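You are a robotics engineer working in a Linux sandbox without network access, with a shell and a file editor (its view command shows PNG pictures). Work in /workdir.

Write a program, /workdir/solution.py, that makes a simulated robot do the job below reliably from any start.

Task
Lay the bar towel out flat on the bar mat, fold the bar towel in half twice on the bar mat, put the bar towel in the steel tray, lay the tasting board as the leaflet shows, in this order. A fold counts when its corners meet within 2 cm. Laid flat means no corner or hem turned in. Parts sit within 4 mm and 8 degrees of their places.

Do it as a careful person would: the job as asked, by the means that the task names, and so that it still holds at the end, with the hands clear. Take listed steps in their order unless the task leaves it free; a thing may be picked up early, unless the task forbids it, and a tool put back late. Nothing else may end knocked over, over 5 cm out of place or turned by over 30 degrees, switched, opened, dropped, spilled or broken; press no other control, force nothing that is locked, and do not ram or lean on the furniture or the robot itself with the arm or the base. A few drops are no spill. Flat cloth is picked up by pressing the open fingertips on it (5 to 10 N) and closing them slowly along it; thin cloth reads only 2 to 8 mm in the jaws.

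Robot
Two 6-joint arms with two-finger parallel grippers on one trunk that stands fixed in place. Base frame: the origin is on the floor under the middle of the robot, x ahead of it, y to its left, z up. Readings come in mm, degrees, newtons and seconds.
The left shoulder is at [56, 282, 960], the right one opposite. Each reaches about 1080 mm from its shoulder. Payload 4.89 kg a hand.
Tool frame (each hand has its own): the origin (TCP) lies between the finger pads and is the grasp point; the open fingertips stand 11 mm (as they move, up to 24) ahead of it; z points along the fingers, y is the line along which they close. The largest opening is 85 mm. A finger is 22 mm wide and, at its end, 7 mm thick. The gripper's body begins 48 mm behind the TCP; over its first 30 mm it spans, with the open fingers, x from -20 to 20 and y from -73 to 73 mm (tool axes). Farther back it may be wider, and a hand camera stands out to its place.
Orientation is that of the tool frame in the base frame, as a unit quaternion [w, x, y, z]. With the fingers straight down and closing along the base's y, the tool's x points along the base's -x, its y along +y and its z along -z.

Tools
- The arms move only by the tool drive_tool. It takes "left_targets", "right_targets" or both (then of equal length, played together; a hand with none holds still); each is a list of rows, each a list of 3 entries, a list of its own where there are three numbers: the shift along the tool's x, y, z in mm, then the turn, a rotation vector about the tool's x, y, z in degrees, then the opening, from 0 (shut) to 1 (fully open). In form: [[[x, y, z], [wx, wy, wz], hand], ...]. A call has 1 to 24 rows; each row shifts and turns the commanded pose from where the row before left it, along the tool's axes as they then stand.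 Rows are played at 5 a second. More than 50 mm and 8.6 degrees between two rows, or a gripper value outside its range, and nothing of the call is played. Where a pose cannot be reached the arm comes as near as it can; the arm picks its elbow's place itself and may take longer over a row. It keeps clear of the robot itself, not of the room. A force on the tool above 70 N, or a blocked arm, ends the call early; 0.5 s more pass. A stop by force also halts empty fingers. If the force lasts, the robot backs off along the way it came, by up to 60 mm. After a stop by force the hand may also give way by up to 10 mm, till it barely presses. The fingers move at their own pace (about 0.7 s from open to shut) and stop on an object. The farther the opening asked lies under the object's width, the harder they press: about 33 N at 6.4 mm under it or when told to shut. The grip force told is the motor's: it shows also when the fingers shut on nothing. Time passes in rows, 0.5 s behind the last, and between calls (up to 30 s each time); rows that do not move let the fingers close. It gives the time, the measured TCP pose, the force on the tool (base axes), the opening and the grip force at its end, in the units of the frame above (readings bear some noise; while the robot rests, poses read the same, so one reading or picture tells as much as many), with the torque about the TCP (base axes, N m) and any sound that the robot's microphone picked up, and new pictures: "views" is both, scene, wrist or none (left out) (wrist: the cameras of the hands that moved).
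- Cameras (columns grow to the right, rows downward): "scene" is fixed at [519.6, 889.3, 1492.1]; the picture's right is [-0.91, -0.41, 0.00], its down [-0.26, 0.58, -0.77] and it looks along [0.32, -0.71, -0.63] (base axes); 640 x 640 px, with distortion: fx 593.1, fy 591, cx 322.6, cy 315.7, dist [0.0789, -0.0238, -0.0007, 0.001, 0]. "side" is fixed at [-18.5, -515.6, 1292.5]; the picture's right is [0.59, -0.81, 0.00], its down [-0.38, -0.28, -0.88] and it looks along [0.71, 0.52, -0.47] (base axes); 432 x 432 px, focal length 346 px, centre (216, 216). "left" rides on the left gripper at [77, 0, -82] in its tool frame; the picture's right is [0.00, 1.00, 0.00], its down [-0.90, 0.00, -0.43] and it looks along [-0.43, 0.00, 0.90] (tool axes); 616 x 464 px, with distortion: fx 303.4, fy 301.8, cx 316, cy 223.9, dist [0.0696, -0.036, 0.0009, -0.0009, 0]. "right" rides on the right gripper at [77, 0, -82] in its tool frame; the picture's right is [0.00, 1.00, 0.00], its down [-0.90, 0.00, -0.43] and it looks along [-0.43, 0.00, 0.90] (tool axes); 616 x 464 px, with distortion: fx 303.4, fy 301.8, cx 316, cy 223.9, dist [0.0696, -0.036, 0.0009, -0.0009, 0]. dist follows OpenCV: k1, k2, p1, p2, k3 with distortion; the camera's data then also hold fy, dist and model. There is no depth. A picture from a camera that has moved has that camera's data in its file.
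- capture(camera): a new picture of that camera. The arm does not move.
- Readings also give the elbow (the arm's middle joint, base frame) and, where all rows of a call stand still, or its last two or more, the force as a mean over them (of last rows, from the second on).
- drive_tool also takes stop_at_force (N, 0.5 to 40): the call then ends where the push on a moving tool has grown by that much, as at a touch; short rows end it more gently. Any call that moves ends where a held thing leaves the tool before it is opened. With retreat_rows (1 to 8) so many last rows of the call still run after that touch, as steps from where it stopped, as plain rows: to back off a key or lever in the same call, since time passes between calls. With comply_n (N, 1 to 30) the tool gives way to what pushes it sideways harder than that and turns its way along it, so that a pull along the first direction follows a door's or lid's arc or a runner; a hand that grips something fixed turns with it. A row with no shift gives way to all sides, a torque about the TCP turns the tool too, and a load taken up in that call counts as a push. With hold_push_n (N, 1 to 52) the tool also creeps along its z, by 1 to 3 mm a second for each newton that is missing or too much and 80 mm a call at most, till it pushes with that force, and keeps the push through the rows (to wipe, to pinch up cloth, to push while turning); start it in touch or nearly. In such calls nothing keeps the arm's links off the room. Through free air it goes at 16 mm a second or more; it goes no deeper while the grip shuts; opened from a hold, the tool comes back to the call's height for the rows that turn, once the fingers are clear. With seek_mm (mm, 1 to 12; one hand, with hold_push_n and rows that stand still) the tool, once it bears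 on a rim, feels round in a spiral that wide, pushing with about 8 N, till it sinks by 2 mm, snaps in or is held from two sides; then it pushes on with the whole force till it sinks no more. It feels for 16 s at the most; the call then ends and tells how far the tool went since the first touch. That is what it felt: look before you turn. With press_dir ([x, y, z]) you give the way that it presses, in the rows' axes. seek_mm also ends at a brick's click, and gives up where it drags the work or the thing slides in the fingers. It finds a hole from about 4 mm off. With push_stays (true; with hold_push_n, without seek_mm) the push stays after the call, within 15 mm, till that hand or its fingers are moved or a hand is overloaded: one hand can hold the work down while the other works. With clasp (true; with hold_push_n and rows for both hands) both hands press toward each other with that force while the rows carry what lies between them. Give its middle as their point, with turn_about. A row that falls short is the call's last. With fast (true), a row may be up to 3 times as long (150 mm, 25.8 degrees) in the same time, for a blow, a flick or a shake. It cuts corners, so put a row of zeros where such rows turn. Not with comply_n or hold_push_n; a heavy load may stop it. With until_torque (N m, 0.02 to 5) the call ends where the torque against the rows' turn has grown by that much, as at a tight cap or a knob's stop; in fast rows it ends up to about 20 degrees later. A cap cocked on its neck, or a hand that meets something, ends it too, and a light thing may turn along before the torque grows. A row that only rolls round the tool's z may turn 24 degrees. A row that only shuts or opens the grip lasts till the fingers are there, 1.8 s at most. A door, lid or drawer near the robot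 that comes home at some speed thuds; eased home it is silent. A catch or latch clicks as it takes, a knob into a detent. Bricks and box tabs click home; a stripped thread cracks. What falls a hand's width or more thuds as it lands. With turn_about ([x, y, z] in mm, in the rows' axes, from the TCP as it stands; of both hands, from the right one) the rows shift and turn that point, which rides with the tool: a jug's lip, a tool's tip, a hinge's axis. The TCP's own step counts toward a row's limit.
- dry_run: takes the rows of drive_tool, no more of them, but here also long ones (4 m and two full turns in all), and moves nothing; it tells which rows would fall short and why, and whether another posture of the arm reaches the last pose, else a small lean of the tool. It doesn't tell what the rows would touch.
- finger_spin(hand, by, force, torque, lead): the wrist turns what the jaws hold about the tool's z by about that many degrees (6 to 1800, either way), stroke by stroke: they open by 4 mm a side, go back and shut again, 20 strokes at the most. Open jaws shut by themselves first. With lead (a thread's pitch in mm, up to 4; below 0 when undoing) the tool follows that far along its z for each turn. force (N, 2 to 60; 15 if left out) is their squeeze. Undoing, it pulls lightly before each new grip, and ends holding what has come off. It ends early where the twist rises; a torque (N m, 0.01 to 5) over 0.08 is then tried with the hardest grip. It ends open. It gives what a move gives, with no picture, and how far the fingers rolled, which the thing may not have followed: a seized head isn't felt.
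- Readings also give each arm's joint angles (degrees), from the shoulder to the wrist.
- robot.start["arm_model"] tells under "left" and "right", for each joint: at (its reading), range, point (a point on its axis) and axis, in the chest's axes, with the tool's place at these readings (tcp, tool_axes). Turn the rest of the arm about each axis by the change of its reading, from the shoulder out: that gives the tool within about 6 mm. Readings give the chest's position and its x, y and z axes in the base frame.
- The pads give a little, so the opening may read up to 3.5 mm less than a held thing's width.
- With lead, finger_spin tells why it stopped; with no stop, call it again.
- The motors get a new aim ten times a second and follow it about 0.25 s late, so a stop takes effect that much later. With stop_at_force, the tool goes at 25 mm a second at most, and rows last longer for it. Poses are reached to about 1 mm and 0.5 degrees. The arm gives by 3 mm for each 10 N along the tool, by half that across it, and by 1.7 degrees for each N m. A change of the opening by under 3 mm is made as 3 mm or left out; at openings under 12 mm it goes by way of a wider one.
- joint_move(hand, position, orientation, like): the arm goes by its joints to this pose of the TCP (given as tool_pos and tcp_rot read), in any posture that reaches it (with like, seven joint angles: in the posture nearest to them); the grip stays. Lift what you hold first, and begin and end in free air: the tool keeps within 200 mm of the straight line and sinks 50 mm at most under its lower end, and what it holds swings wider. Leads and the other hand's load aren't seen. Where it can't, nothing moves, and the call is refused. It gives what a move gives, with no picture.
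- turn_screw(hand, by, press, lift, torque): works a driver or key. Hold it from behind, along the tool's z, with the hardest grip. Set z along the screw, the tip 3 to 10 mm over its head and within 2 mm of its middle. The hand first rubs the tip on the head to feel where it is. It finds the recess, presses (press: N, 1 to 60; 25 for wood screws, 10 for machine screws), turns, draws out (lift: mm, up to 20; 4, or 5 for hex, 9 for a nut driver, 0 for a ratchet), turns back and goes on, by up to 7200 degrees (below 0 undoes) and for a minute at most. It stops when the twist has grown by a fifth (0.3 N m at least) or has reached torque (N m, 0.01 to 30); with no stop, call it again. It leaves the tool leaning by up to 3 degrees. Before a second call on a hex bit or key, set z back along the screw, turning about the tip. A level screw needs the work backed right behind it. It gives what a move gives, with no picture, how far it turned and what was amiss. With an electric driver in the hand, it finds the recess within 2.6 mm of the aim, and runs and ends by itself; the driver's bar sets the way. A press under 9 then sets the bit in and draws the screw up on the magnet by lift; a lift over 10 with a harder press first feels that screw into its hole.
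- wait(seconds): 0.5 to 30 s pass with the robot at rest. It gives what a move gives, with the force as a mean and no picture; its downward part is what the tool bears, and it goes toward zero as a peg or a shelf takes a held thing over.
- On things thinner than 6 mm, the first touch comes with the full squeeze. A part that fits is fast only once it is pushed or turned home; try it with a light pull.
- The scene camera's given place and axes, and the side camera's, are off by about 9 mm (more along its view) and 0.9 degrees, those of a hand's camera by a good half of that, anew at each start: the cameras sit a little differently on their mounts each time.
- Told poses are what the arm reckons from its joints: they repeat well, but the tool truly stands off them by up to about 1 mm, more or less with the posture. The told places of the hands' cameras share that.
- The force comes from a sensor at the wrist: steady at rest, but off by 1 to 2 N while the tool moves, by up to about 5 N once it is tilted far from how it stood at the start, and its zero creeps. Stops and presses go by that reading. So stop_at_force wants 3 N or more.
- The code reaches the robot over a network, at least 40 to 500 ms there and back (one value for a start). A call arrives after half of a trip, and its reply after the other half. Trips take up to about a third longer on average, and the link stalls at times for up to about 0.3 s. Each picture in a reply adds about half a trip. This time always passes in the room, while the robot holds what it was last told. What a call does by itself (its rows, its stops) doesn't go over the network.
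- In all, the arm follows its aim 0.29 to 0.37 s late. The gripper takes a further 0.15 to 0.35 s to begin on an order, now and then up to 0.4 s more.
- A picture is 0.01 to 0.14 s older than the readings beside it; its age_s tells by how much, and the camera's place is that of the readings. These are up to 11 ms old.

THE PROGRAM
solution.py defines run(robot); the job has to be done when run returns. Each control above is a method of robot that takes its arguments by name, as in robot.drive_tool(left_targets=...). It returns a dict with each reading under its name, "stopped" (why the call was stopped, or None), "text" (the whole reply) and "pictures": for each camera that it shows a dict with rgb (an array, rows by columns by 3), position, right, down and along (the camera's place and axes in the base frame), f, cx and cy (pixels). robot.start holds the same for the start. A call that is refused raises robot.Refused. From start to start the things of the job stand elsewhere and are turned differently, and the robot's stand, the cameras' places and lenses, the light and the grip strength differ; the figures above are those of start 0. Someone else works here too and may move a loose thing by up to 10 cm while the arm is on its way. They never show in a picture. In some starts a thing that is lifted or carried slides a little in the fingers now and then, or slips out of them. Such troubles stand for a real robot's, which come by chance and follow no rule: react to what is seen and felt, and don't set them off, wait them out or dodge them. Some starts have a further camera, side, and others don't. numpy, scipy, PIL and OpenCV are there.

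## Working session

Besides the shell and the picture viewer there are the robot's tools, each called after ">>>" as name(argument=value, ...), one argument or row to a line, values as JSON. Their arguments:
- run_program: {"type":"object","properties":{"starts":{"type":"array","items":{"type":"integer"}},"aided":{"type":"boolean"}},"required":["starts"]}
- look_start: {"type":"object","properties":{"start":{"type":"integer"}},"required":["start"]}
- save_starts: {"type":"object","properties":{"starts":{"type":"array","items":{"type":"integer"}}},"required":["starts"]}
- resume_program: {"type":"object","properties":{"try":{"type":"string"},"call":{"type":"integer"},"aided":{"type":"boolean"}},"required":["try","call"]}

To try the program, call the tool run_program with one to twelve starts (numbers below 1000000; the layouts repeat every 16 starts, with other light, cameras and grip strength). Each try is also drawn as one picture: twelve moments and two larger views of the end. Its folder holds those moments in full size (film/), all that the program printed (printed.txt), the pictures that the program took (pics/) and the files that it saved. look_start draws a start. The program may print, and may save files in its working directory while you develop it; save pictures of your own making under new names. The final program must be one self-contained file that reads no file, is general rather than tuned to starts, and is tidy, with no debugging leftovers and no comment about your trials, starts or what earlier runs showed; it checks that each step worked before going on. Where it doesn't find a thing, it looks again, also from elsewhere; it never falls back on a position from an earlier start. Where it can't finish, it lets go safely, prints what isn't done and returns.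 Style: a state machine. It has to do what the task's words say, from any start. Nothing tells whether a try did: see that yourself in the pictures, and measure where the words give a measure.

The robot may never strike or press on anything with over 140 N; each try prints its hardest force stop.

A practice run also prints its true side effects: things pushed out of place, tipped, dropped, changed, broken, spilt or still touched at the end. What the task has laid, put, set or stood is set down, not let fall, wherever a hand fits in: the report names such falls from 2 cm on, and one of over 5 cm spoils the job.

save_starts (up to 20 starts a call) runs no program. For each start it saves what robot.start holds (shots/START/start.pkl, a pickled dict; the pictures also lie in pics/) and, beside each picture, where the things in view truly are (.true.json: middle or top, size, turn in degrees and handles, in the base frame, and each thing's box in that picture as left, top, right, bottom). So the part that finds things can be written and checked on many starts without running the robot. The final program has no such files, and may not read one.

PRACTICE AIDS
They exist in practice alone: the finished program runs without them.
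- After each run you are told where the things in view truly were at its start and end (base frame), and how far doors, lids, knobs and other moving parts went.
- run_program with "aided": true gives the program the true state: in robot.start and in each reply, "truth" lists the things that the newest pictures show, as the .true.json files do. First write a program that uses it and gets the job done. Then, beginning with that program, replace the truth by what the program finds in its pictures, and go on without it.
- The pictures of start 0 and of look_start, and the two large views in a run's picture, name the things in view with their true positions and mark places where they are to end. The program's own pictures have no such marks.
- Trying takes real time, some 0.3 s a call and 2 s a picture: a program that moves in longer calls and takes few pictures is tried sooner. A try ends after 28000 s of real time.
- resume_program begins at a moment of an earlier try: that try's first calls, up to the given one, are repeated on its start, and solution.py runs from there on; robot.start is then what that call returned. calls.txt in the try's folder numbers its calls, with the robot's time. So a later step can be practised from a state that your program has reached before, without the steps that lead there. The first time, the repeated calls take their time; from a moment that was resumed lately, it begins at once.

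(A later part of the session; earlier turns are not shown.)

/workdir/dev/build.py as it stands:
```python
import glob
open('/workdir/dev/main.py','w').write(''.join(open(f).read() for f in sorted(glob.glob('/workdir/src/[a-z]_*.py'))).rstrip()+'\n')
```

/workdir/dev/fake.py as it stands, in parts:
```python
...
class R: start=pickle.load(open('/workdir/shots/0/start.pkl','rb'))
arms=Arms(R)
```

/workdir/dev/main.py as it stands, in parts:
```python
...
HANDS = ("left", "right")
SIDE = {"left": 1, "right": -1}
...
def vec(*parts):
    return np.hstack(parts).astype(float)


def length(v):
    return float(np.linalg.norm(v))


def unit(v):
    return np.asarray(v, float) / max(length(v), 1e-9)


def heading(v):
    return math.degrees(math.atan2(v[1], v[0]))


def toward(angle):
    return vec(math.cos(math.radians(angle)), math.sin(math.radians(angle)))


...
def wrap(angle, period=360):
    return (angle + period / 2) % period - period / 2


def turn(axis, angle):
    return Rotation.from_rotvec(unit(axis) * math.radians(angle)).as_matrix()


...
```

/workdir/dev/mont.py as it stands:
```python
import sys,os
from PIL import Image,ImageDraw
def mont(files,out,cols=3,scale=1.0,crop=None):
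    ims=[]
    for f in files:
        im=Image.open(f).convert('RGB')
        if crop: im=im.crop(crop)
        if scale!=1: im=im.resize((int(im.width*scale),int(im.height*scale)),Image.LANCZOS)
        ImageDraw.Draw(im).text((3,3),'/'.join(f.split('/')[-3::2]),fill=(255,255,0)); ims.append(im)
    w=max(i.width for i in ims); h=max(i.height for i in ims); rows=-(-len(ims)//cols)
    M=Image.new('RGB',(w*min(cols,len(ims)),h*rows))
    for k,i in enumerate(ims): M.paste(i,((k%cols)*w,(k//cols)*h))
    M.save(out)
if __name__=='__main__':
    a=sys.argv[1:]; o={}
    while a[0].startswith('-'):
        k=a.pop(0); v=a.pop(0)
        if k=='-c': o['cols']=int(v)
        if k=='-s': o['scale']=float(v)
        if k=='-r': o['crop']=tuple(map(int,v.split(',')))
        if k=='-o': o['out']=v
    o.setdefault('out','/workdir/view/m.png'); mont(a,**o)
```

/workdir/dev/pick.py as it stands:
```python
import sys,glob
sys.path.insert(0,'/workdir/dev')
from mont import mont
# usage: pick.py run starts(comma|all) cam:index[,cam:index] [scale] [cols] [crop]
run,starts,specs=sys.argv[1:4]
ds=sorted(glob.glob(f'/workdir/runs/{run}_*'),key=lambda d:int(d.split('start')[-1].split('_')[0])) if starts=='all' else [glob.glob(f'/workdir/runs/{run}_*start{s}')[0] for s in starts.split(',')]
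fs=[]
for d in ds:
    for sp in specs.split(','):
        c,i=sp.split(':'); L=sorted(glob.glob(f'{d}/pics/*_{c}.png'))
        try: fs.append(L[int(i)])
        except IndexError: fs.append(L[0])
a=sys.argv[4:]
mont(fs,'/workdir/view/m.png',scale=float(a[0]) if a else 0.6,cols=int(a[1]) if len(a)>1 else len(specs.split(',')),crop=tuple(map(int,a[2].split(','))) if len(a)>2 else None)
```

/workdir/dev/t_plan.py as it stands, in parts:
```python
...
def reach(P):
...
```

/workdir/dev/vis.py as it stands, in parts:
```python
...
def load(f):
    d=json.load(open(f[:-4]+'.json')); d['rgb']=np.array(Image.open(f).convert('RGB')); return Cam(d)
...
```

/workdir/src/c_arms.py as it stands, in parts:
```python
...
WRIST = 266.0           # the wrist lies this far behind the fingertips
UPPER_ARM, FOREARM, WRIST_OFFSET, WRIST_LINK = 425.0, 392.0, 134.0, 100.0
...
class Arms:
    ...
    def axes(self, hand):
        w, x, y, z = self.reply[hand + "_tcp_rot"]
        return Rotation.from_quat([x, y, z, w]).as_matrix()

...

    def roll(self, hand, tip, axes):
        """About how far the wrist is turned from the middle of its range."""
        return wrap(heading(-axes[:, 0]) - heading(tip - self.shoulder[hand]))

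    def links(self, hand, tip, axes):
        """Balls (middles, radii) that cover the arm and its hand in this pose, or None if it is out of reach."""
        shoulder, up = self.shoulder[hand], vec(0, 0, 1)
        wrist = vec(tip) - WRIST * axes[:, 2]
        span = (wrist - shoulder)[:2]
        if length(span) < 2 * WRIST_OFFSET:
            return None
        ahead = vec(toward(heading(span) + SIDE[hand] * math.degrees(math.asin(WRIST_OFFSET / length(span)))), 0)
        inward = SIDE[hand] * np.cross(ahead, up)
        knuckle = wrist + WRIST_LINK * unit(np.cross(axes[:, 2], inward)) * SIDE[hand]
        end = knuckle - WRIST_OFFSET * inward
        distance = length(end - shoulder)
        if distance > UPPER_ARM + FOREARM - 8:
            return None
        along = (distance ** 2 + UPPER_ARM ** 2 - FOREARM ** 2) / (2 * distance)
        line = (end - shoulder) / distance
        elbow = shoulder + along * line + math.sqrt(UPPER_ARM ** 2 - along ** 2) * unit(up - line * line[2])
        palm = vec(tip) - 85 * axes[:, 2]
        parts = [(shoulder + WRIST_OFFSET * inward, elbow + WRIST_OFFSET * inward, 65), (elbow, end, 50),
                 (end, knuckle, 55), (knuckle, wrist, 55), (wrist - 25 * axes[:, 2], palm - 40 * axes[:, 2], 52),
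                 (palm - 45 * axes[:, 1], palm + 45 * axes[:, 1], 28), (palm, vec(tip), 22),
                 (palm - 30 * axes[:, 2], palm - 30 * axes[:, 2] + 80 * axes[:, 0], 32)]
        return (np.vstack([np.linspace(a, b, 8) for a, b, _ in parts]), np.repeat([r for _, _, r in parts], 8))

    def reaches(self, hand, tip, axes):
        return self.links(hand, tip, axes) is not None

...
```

View /workdir/view/m.png

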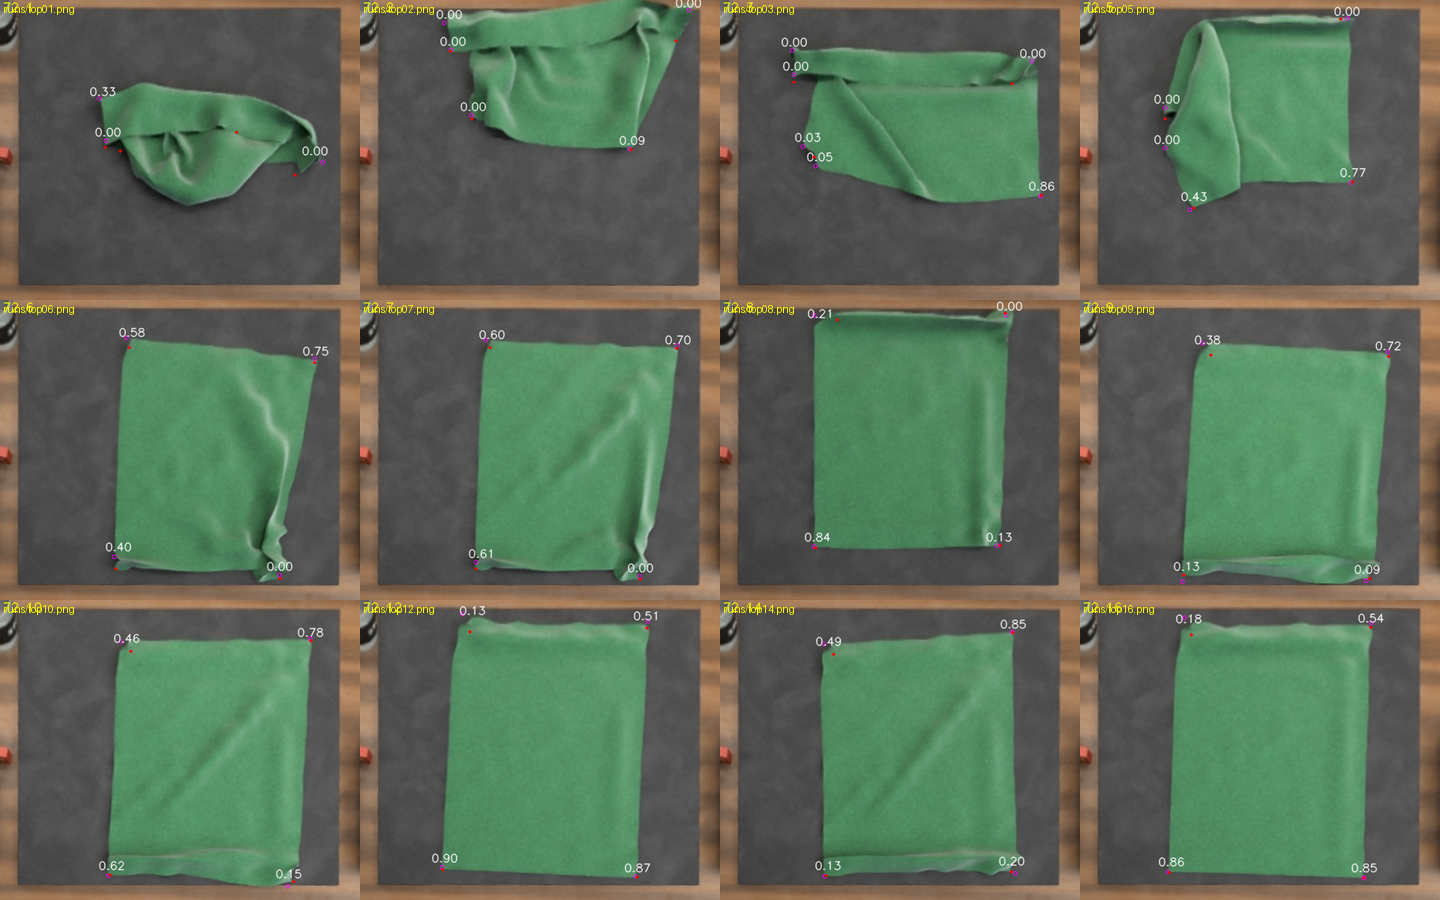

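```bash
cd /workdir; for s in 78 80 81; do tail -5 runs/030_start$s/log.txt | cut -c1-300; tail -9 runs/030_start$s/spy.txt; done; ls runs/030_start72/pics | tail -5
```

```text
238s #71 flat? 1.0 [5. 0. 2. 2.] [258. 338.] -3.3 0.0 o 84.8 85.2
FLAT Box(middle=array([760., -29.]), angle=np.float64(1.3597715627357165), size=array([258., 338.]), z=0.0)
254s #75 grip 36.5 27.3 o 2.4 2.4
   !! 77 right hand out of reach, approached as far as the arm can: row 17 (row 17: joint 6 at its end (1 is at the shoulder); short by 16.0 mm and 1.0 degrees)
FAIL fold1
71 237.7 drive_tool l [ 720.  130. 1137.] o84.8 g0 f[ 0.  0. -1.] r [ 721. -149. 1138.] o85.2 g0 f[ 0. -0. -0.] 
72 244.6 drive_tool l [643. -33. 824.] o45.2 g0 f[ 0. -0. -0.] r [872. -28. 822.] o45.2 g0 f[-0.  1.  1.] 
73 245.9 drive_tool l [643. -34. 775.] o45.2 g0 f[ 0. -0. -0.] r [872. -28. 772.] o45.2 g0 f[-0. -0.  0.] 
74 250.5 drive_tool l [644. -35. 770.] o12.4 g0 f[ 2. -1.  6.] r [873. -29. 770.] o10.8 g4 f[ 0. -2.  7.] 
75 253.7 drive_tool l [643. -33. 770.] o2.4 g36 f[0. 1. 3.] r [873. -29. 770.] o2.4 g27 f[ 1. -2.  4.] 
76 259.6 drive_tool l [648.  95. 902.] o2.4 g37 f[ 0.  1. -1.] r [879.  97. 901.] o2.4 g27 f[-0. -2. -0.] 
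77 263.9 drive_tool l [ 651. -102.  777.] o2.4 g37 f[-0.  1. -1.] r [886. -87. 784.] o2.4 g27 f[-1. -2. -0.] 
78 267.2 drive_tool l [750. 107. 778.] o2.4 g37 f[-0. -2.  0.] r [ 751. -127.  778.] o2.4 g27 f[-0.  1. -0.] 
79 270.3 drive_tool l [750. 109. 884.] o22.4 g0 f[-0.  0. -1.] r [ 751. -130.  884.] o22.4 g0 f[-0.  0. -0.] 
531s #172 flat? 1.0 [4. 1. 3. 3.] [258. 337.] -2.4 0.0 o 85.1 85.1
FLAT Box(middle=array([762., -27.]), angle=np.float64(-0.8563569800095674), size=array([258., 337.]), z=0.0)
546s #176 grip 23.9 23.8 o 2.4 2.4
   !! 178 right hand out of reach, approached as far as the arm can: row 17 (row 17: joint 6 at its end (1 is at the shoulder); short by 16.0 mm and 1.0 degrees)
FAIL fold1
172 531.1 drive_tool l [ 722.  129. 1138.] o85.1 g0 f[-0.  1.  1.] r [ 722. -150. 1138.] o85.1 g0 f[-0. -1.  0.] 
173 537.7 drive_tool l [646. -24. 822.] o45.1 g0 f[1. 1. 1.] r [875. -27. 824.] o46.1 g0 f[ 0. -0.  0.] 
174 538.9 drive_tool l [646. -24. 773.] o45.1 g0 f[-0.  1.  1.] r [875. -27. 774.] o46.1 g0 f[ 0. -1.  0.] 
175 543.0 drive_tool l [647. -23. 770.] o11.5 g2 f[-1.  2.  7.] r [876. -28. 771.] o12.8 g2 f[ 2. -0.  5.] 
176 546.1 drive_tool l [646. -23. 770.] o2.4 g24 f[0. 1. 4.] r [876. -27. 770.] o2.4 g24 f[-0. -1.  3.] 
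177 551.8 drive_tool l [650.  95. 902.] o2.4 g24 f[0. 2. 1.] r [878.  95. 901.] o2.4 g24 f[ 0. -0. -2.] 
178 555.9 drive_tool l [ 652. -103.  777.] o2.4 g24 f[1. 3. 1.] r [885. -89. 786.] o2.4 g24 f[-0. -0. -2.] 
179 559.0 drive_tool l [751. 107. 779.] o2.4 g23 f[-0.  0.  1.] r [ 752. -126.  778.] o2.4 g24 f[ 0.  0. -0.] 
180 562.0 drive_tool l [751. 109. 886.] o22.4 g0 f[-0.  1.  0.] r [ 751. -128.  884.] o22.4 g0 f[-0. -1. -0.] 
326s #91 flat? 1.0 [2. 3. 6. 2.] [258. 338.] -3.8 0.0 o 85.1 85.1
FLAT Box(middle=array([780., -33.]), angle=np.float64(-0.010458788595607038), size=array([258., 338.]), z=0.0)
347s #95 grip 43.9 43.9 o 2.4 2.4
   !! 97 right hand out of reach, approached as far as the arm can: row 17 (row 17: joint 6 at its end (1 is at the shoulder); short by 16.0 mm and 1.0 degrees)
FAIL fold1
91 326.1 drive_tool l [ 720.  128. 1138.] o85.1 g0 f[-0. -0.  0.] r [ 721. -151. 1138.] o85.1 g0 f[-0. -0. -1.] 
92 333.2 drive_tool l [660. -35. 822.] o45.1 g0 f[ 0. -0.  0.] r [890. -33. 822.] o45.1 g0 f[ 0. -0.  0.] 
93 334.6 drive_tool l [660. -35. 773.] o45.1 g0 f[ 0. -0.  0.] r [890. -33. 773.] o45.1 g0 f[-0.  0. -0.] 
94 339.3 drive_tool l [661. -36. 770.] o10.9 g2 f[ 1. -3.  5.] r [891. -34. 771.] o8.0 g0 f[0. 2. 5.] 
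95 347.1 drive_tool l [661. -35. 770.] o2.4 g44 f[0. 0. 2.] r [891. -34. 771.] o2.4 g44 f[-0. -0.  3.] 
96 353.1 drive_tool l [648.  93. 902.] o2.4 g44 f[1. 1. 1.] r [876.  94. 901.] o1.9 g44 f[-0. -0.  0.] 
97 357.5 drive_tool l [ 650. -104.  777.] o2.4 g44 f[1. 1. 1.] r [883. -89. 785.] o2.4 g44 f[-1. -0.  0.] 
98 360.9 drive_tool l [750. 104. 779.] o2.4 g44 f[-1. -4.  3.] r [ 751. -128.  777.] o1.9 g44 f[-0.  2. -0.] 
99 364.3 drive_tool l [750. 107. 884.] o22.4 g0 f[-0. -1. -0.] r [ 751. -131.  884.] o22.1 g0 f[-1. -0. -1.] 
196_right.png
200_left.json
200_left.png
200_right.json
200_right.png
```

```bash
cd /workdir; python3 dev/pick.py 030 72 left:-1,right:-1 1.3 2
```

```text
(no output)
```

View /workdir/view/m.png

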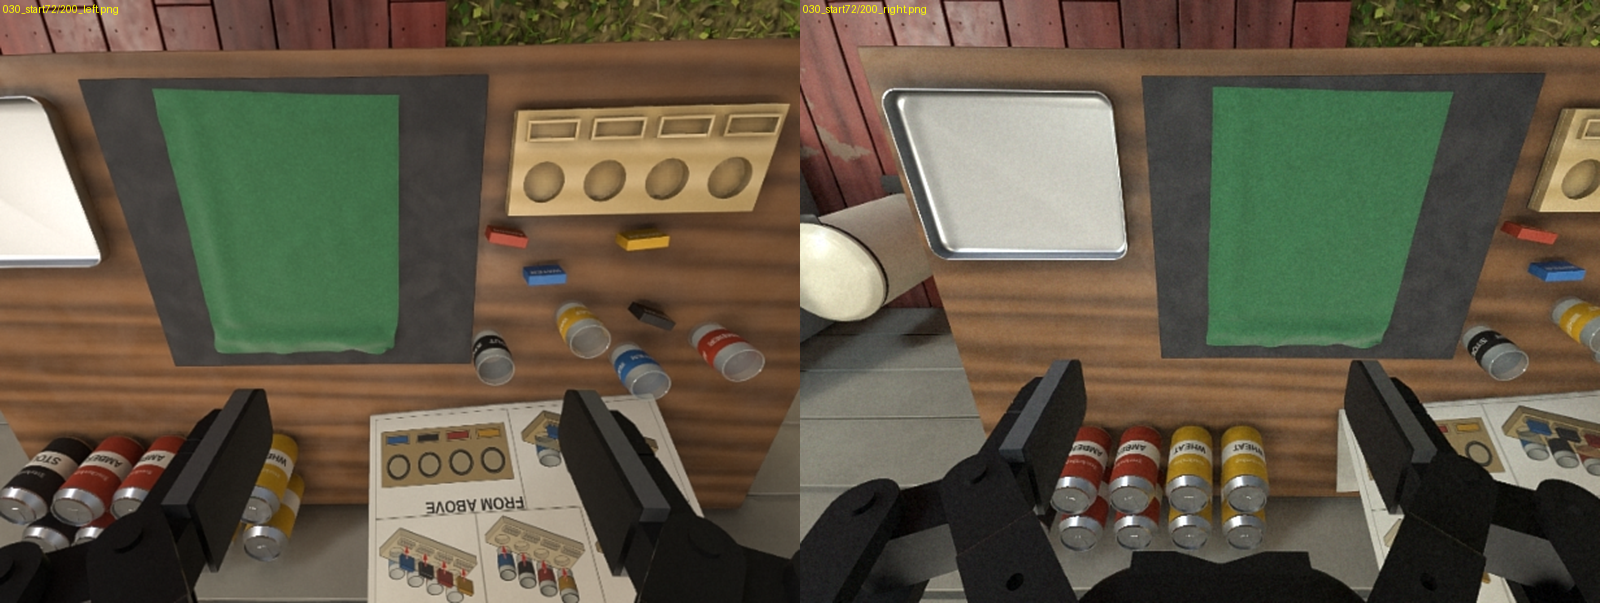

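```bash
cd /workdir; python3 dev/mont.py -c 4 -s 0.8 runs/030_start74/top{08,09,10,11}.png runs/030_start75/top{13,14,15,16}.png runs/030_start82/top{09,10,11,12}.png
```

```text
(no output)
```

View /workdir/view/m.png

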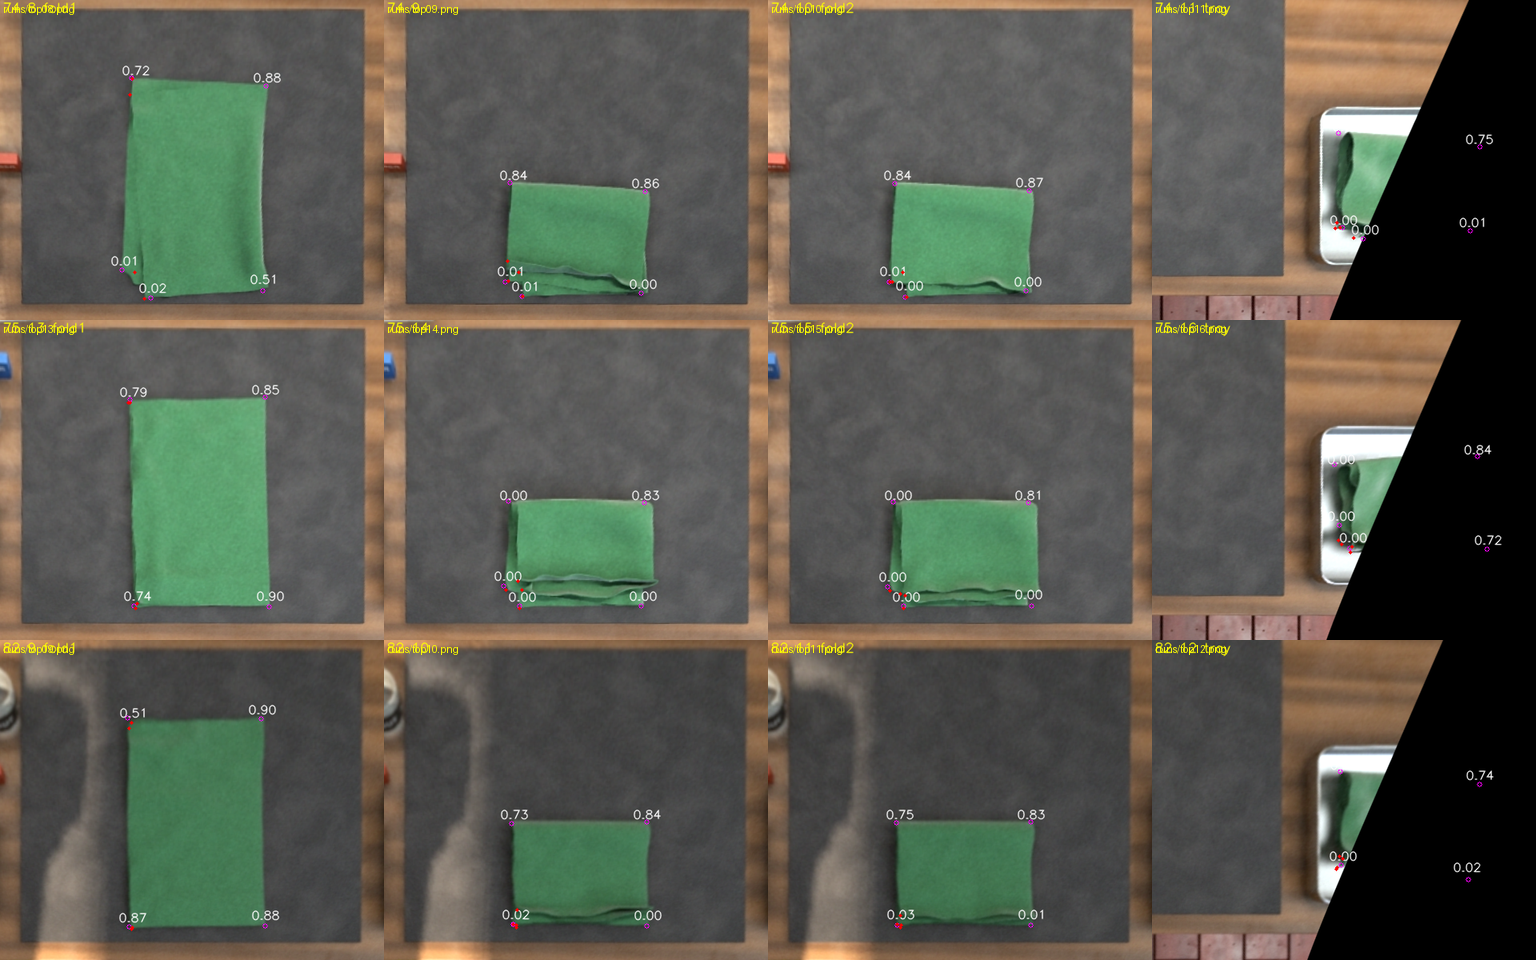

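```bash
cd /workdir; python3 dev/pick.py 030 74,75,82 right:-1 3 3 50,50,230,220; cp view/m.png view/m1.png; ls runs/030_start82 runs/030_start82/film
```

```text
runs/030_start82:
cal.pkl
calls.txt
film
film.png
log.txt
pics
printed.txt
solution.py
spy.txt
top00.png
top01.png
top02.png
top03.png
top04.png
top05.png
top06.png
top07.png
top08.png
top09.png
top10.png
top11.png
top12.png

runs/030_start82/film:
00_0s.png
01_21s.png
02_51s.png
03_71s.png
04_92s.png
05_110s.png
06_148s.png
07_183s.png
08_219s.png
09_260s.png
10_328s.png
11_369s.png
```

View /workdir/view/m1.png

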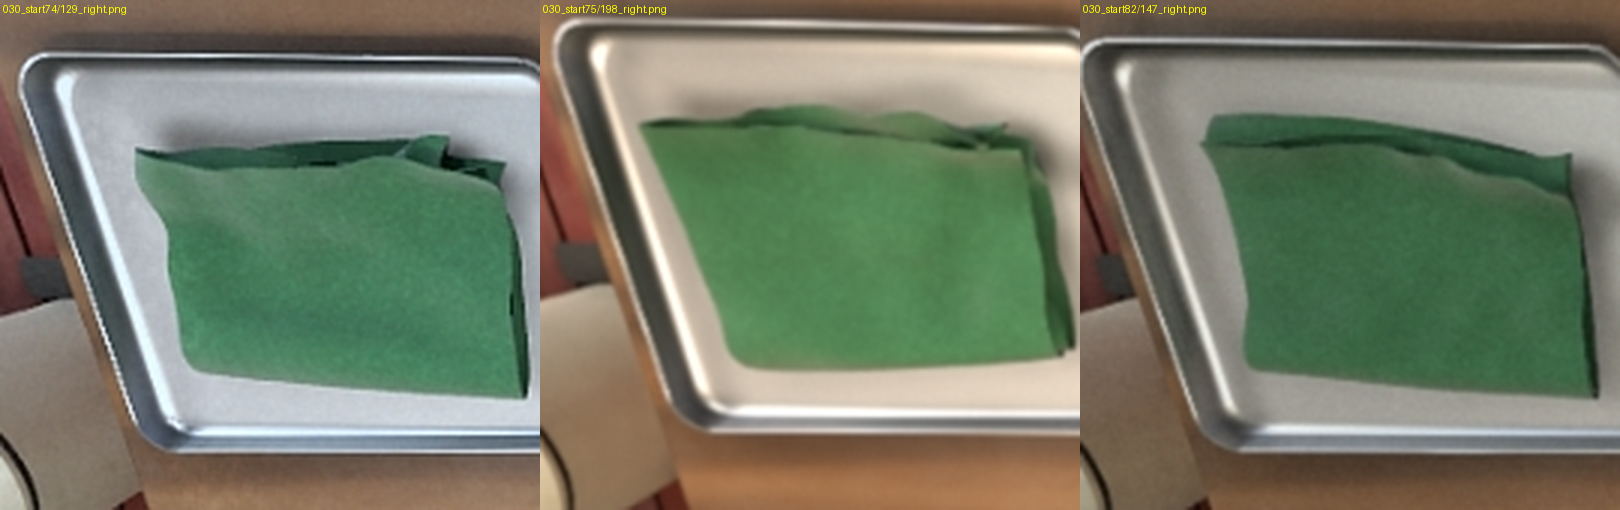

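```bash
cd /workdir; python3 dev/mont.py -c 5 -s 0.66 runs/030_start73/top{01,02,03,04,06,07,08,10,11,12}.png runs/030_start75/top{02,03,04,05,06}.png runs/030_start80/top{02,03,05,07,08}.png; for s in 74 75 76 77 82; do echo $s; grep -A1 "brush" runs/030_start$s/log.txt | tail -1; awk '{print $1,$7,$8,$9,$15,$16,$17,$18}' /dev/null; grep "grip" runs/030_start$s/log.txt | tail -4; done
```

```text
74
273s #82 grip 43.1 37.6 o 2.9 5.5
242s #75 grip 42.9 42.2 o 1.5 2.5
273s #82 grip 43.1 37.6 o 2.9 5.5
311s #91 grip 14.1 33.9 o 4.0 4.4
313s #92 grip 42.0 34.1 o 3.2 4.4
75
505s #138 grip 27.2 17.1 o 4.3 6.5
507s #139 grip 26.8 16.2 o 4.3 6.0
509s #140 grip 26.8 16.2 o 4.3 6.0
543s #150 grip 24.6 26.8 o 7.6 3.1
546s #151 grip 26.8 26.8 o 6.8 3.1
76
358s #109 grip 29.0 39.7 o 11.2 2.5
358s #109 grip 29.0 39.7 o 11.2 2.5
361s #110 grip 29.0 39.9 o 11.2 2.5
363s #111 grip 29.5 40.6 o 11.2 2.5
403s #121 grip 32.1 39.8 o 0.0 2.9
77
587s #171 grip 38.9 38.7 o 3.0 5.2
467s #136 grip 38.7 39.2 o 2.2 2.2
510s #150 grip 39.2 24.4 o 1.9 2.2
557s #164 grip 21.0 39.0 o 2.2 2.2
587s #171 grip 38.9 38.7 o 3.0 5.2
82
309s #95 grip 43.0 35.4 o 2.8 5.3
309s #95 grip 43.0 35.4 o 2.8 5.3
346s #104 grip 40.9 18.2 o 8.1 7.8
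348s #105 grip 40.0 32.0 o 8.1 6.5
350s #106 grip 39.7 32.6 o 8.1 6.5
```

View /workdir/view/m.png

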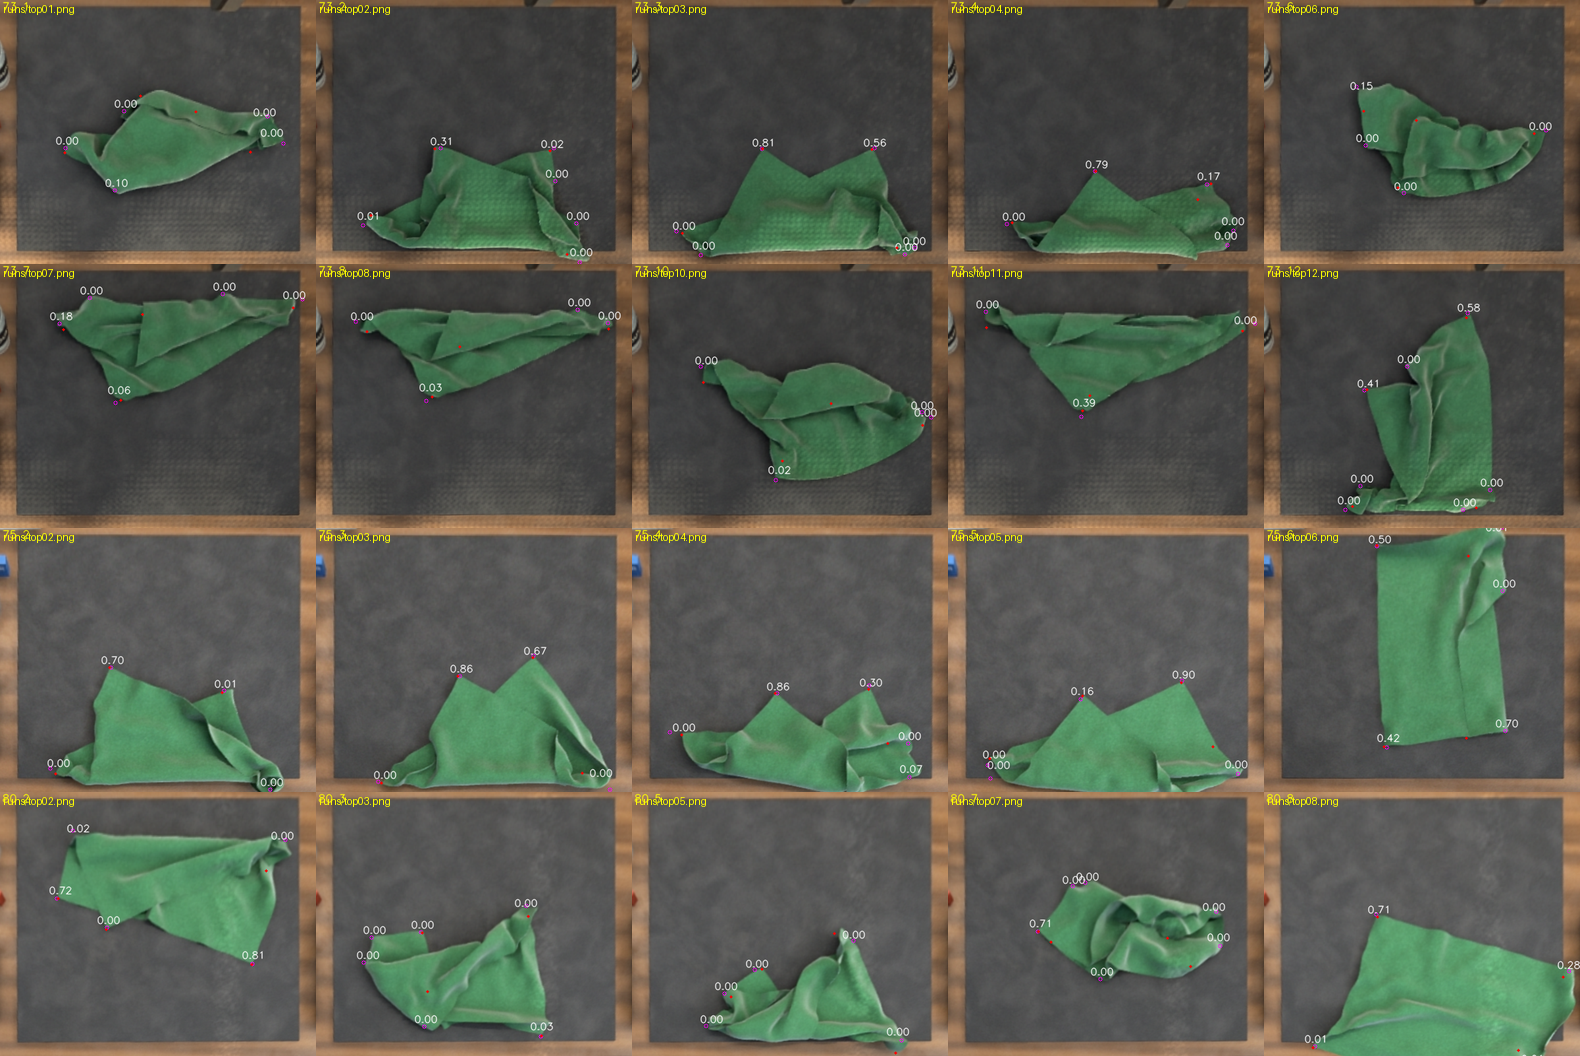

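```bash
cd /workdir; cat dev/fake.py | head -40; python3 - <<'E'
import pickle,numpy as np
np.set_printoptions(precision=2,suppress=True)
s=pickle.load(open('shots/0/start.pkl','rb'))
for h in ('left','right'):
    for k,v in s['arm_model'][h].items(): print(h,k,np.array(v).tolist())
E
```

```text
import pickle
from main import *
class R: start=pickle.load(open('/workdir/shots/0/start.pkl','rb'))
arms=Arms(R)
left at [1.5, 6.02, 0.0, 101.24, 107.27, 90.0, 1.47]
left range [[-170.0, 170.0], [-95.0, 112.0], [0.0, 0.0], [2.0, 164.0], [-66.0, 273.0], [-170.0, 170.0], [-175.0, 175.0]]
left point [[60.0, 420.0, 0.0], [56.4, 282.0, 0.0], [56.4, 282.0, 0.0], [104.3, 411.8, 422.7], [478.6, 402.0, 306.4], [475.2, 275.1, 306.3], [575.2, 272.5, 206.4]]
left axis [[0.0, 0.0, -1.0], [0.0262, 0.9997, 0.0], [0.0, 0.0, 0.0], [0.0262, 0.9997, 0.0], [-0.0262, -0.9997, 0.0], [0.9997, -0.0262, 0.0002], [-0.0002, 0.0, 1.0]]
left slides [False, False, False, False, False, False, False]
left tcp [575.3, 272.5, 64.3]
left tool_axes [[-1.0, 0.0005, -0.0002], [0.0005, 1.0, 0.0], [0.0002, 0.0, -1.0]]
right at [9.16, 0.19, 0.0, 100.06, 100.21, 90.01, 9.15]
right range [[-170.0, 170.0], [-95.0, 112.0], [0.0, 0.0], [2.0, 164.0], [-66.0, 273.0], [-170.0, 170.0], [-175.0, 175.0]]
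right point [[60.0, -420.0, 0.0], [38.0, -283.8, 0.0], [38.0, -283.8, 0.0], [60.3, -412.9, 425.0], [441.1, -351.5, 355.3], [420.9, -226.1, 355.3], [519.6, -210.2, 255.2]]
right axis [[0.0, 0.0, 1.0], [-0.1592, 0.9872, 0.0], [0.0, 0.0, 0.0], [-0.1592, 0.9872, 0.0], [0.1592, -0.9872, 0.0], [-0.9872, -0.1592, 0.0006], [-0.0005, -0.0003, -1.0]]
right slides [False, False, False, False, False, False, False]
right tcp [519.5, -210.2, 113.2]
right tool_axes [[-1.0, -0.0001, 0.0005], [-0.0001, 1.0, -0.0003], [-0.0005, -0.0003, -1.0]]
```

```bash
cd /workdir; python3 - <<'E'
import re
p='src/c_arms.py'; s=open(p).read()
old=s[s.index("    def roll(self"):s.index("    def reaches(self")]
new='''    def wrist(self, hand, tip, axes):
        """The wrist's place, the axis of its bend, and the level line square to the arm that points inward."""
        place = vec(tip) - WRIST * axes[:, 2]
        span = (place - self.shoulder[hand])[:2]
        skew = math.degrees(math.asin(min(WRIST_OFFSET / length(span), 1)))
        inward = vec(toward(heading(span) + SIDE[hand] * (skew - 90)), 0)
        return place, SIDE[hand] * unit(np.cross(inward, axes[:, 2])), inward

    def roll(self, hand, tip, axes):
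        """How far the last joint is turned from the middle of its range."""
        bend = self.wrist(hand, tip, axes)[1] @ axes
        return -heading((-bend[0], bend[1]))

    def links(self, hand, tip, axes):
        """Balls (middles, radii) that cover the arm and its hand in this pose, or None if it is out of reach."""
        shoulder, up = self.shoulder[hand], vec(0, 0, 1)
        wrist, bend, inward = self.wrist(hand, tip, axes)
        knuckle = wrist - WRIST_LINK * bend
        end = knuckle - WRIST_OFFSET * inward
        distance = length(end - shoulder)
        if distance > UPPER_ARM + FOREARM - 8 or length((wrist - shoulder)[:2]) < 2 * WRIST_OFFSET:
            return None
'''+old[old.index("        along = (distance"):]
open(p,'w').write(s.replace(old,new))
E
python3 dev/build.py; cd dev; python3 - <<'E'
from fake import *
np.set_printoptions(precision=1,suppress=True)
rng=np.random.default_rng(0)
for h in HANDS:
    m=R.start['arm_model'][h]
    for k in range(5):
        dq=rng.uniform(-1,1,7)*[25,15,0,25,25,25,170]
        T=np.eye(4)
        for j in range(7):
            if j==2: continue
            A=np.eye(4); A[:3,:3]=turn(m['axis'][j],dq[j]); p=np.array(m['point'][j]); A[:3,3]=p-A[:3,:3]@p; T=T@A
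        ax=T[:3,:3]@np.array(m['tool_axes']).T; tcp=T[:3,:3]@m['tcp']+T[:3,3]+(0,0,960.3)
        print(h,round(m['at'][6]+dq[6],1),round(arms.roll(h,tcp+24*ax[:,2],ax),1), round(wrap(heading(-ax[:,0])-heading(tcp-arms.shoulder[h])),1))
E
```

```text
left 37.7 37.7 60.7
left -157.1 -157.1 -142.8
left -158.9 -158.9 -140.4
left 165.0 164.9 169.2
left 10.1 10.1 20.6
right -51.4 51.4 34.8
right -132.3 132.3 110.5
right -109.8 109.8 64.0
right -130.0 130.0 113.6
right -125.0 125.0 105.1
```

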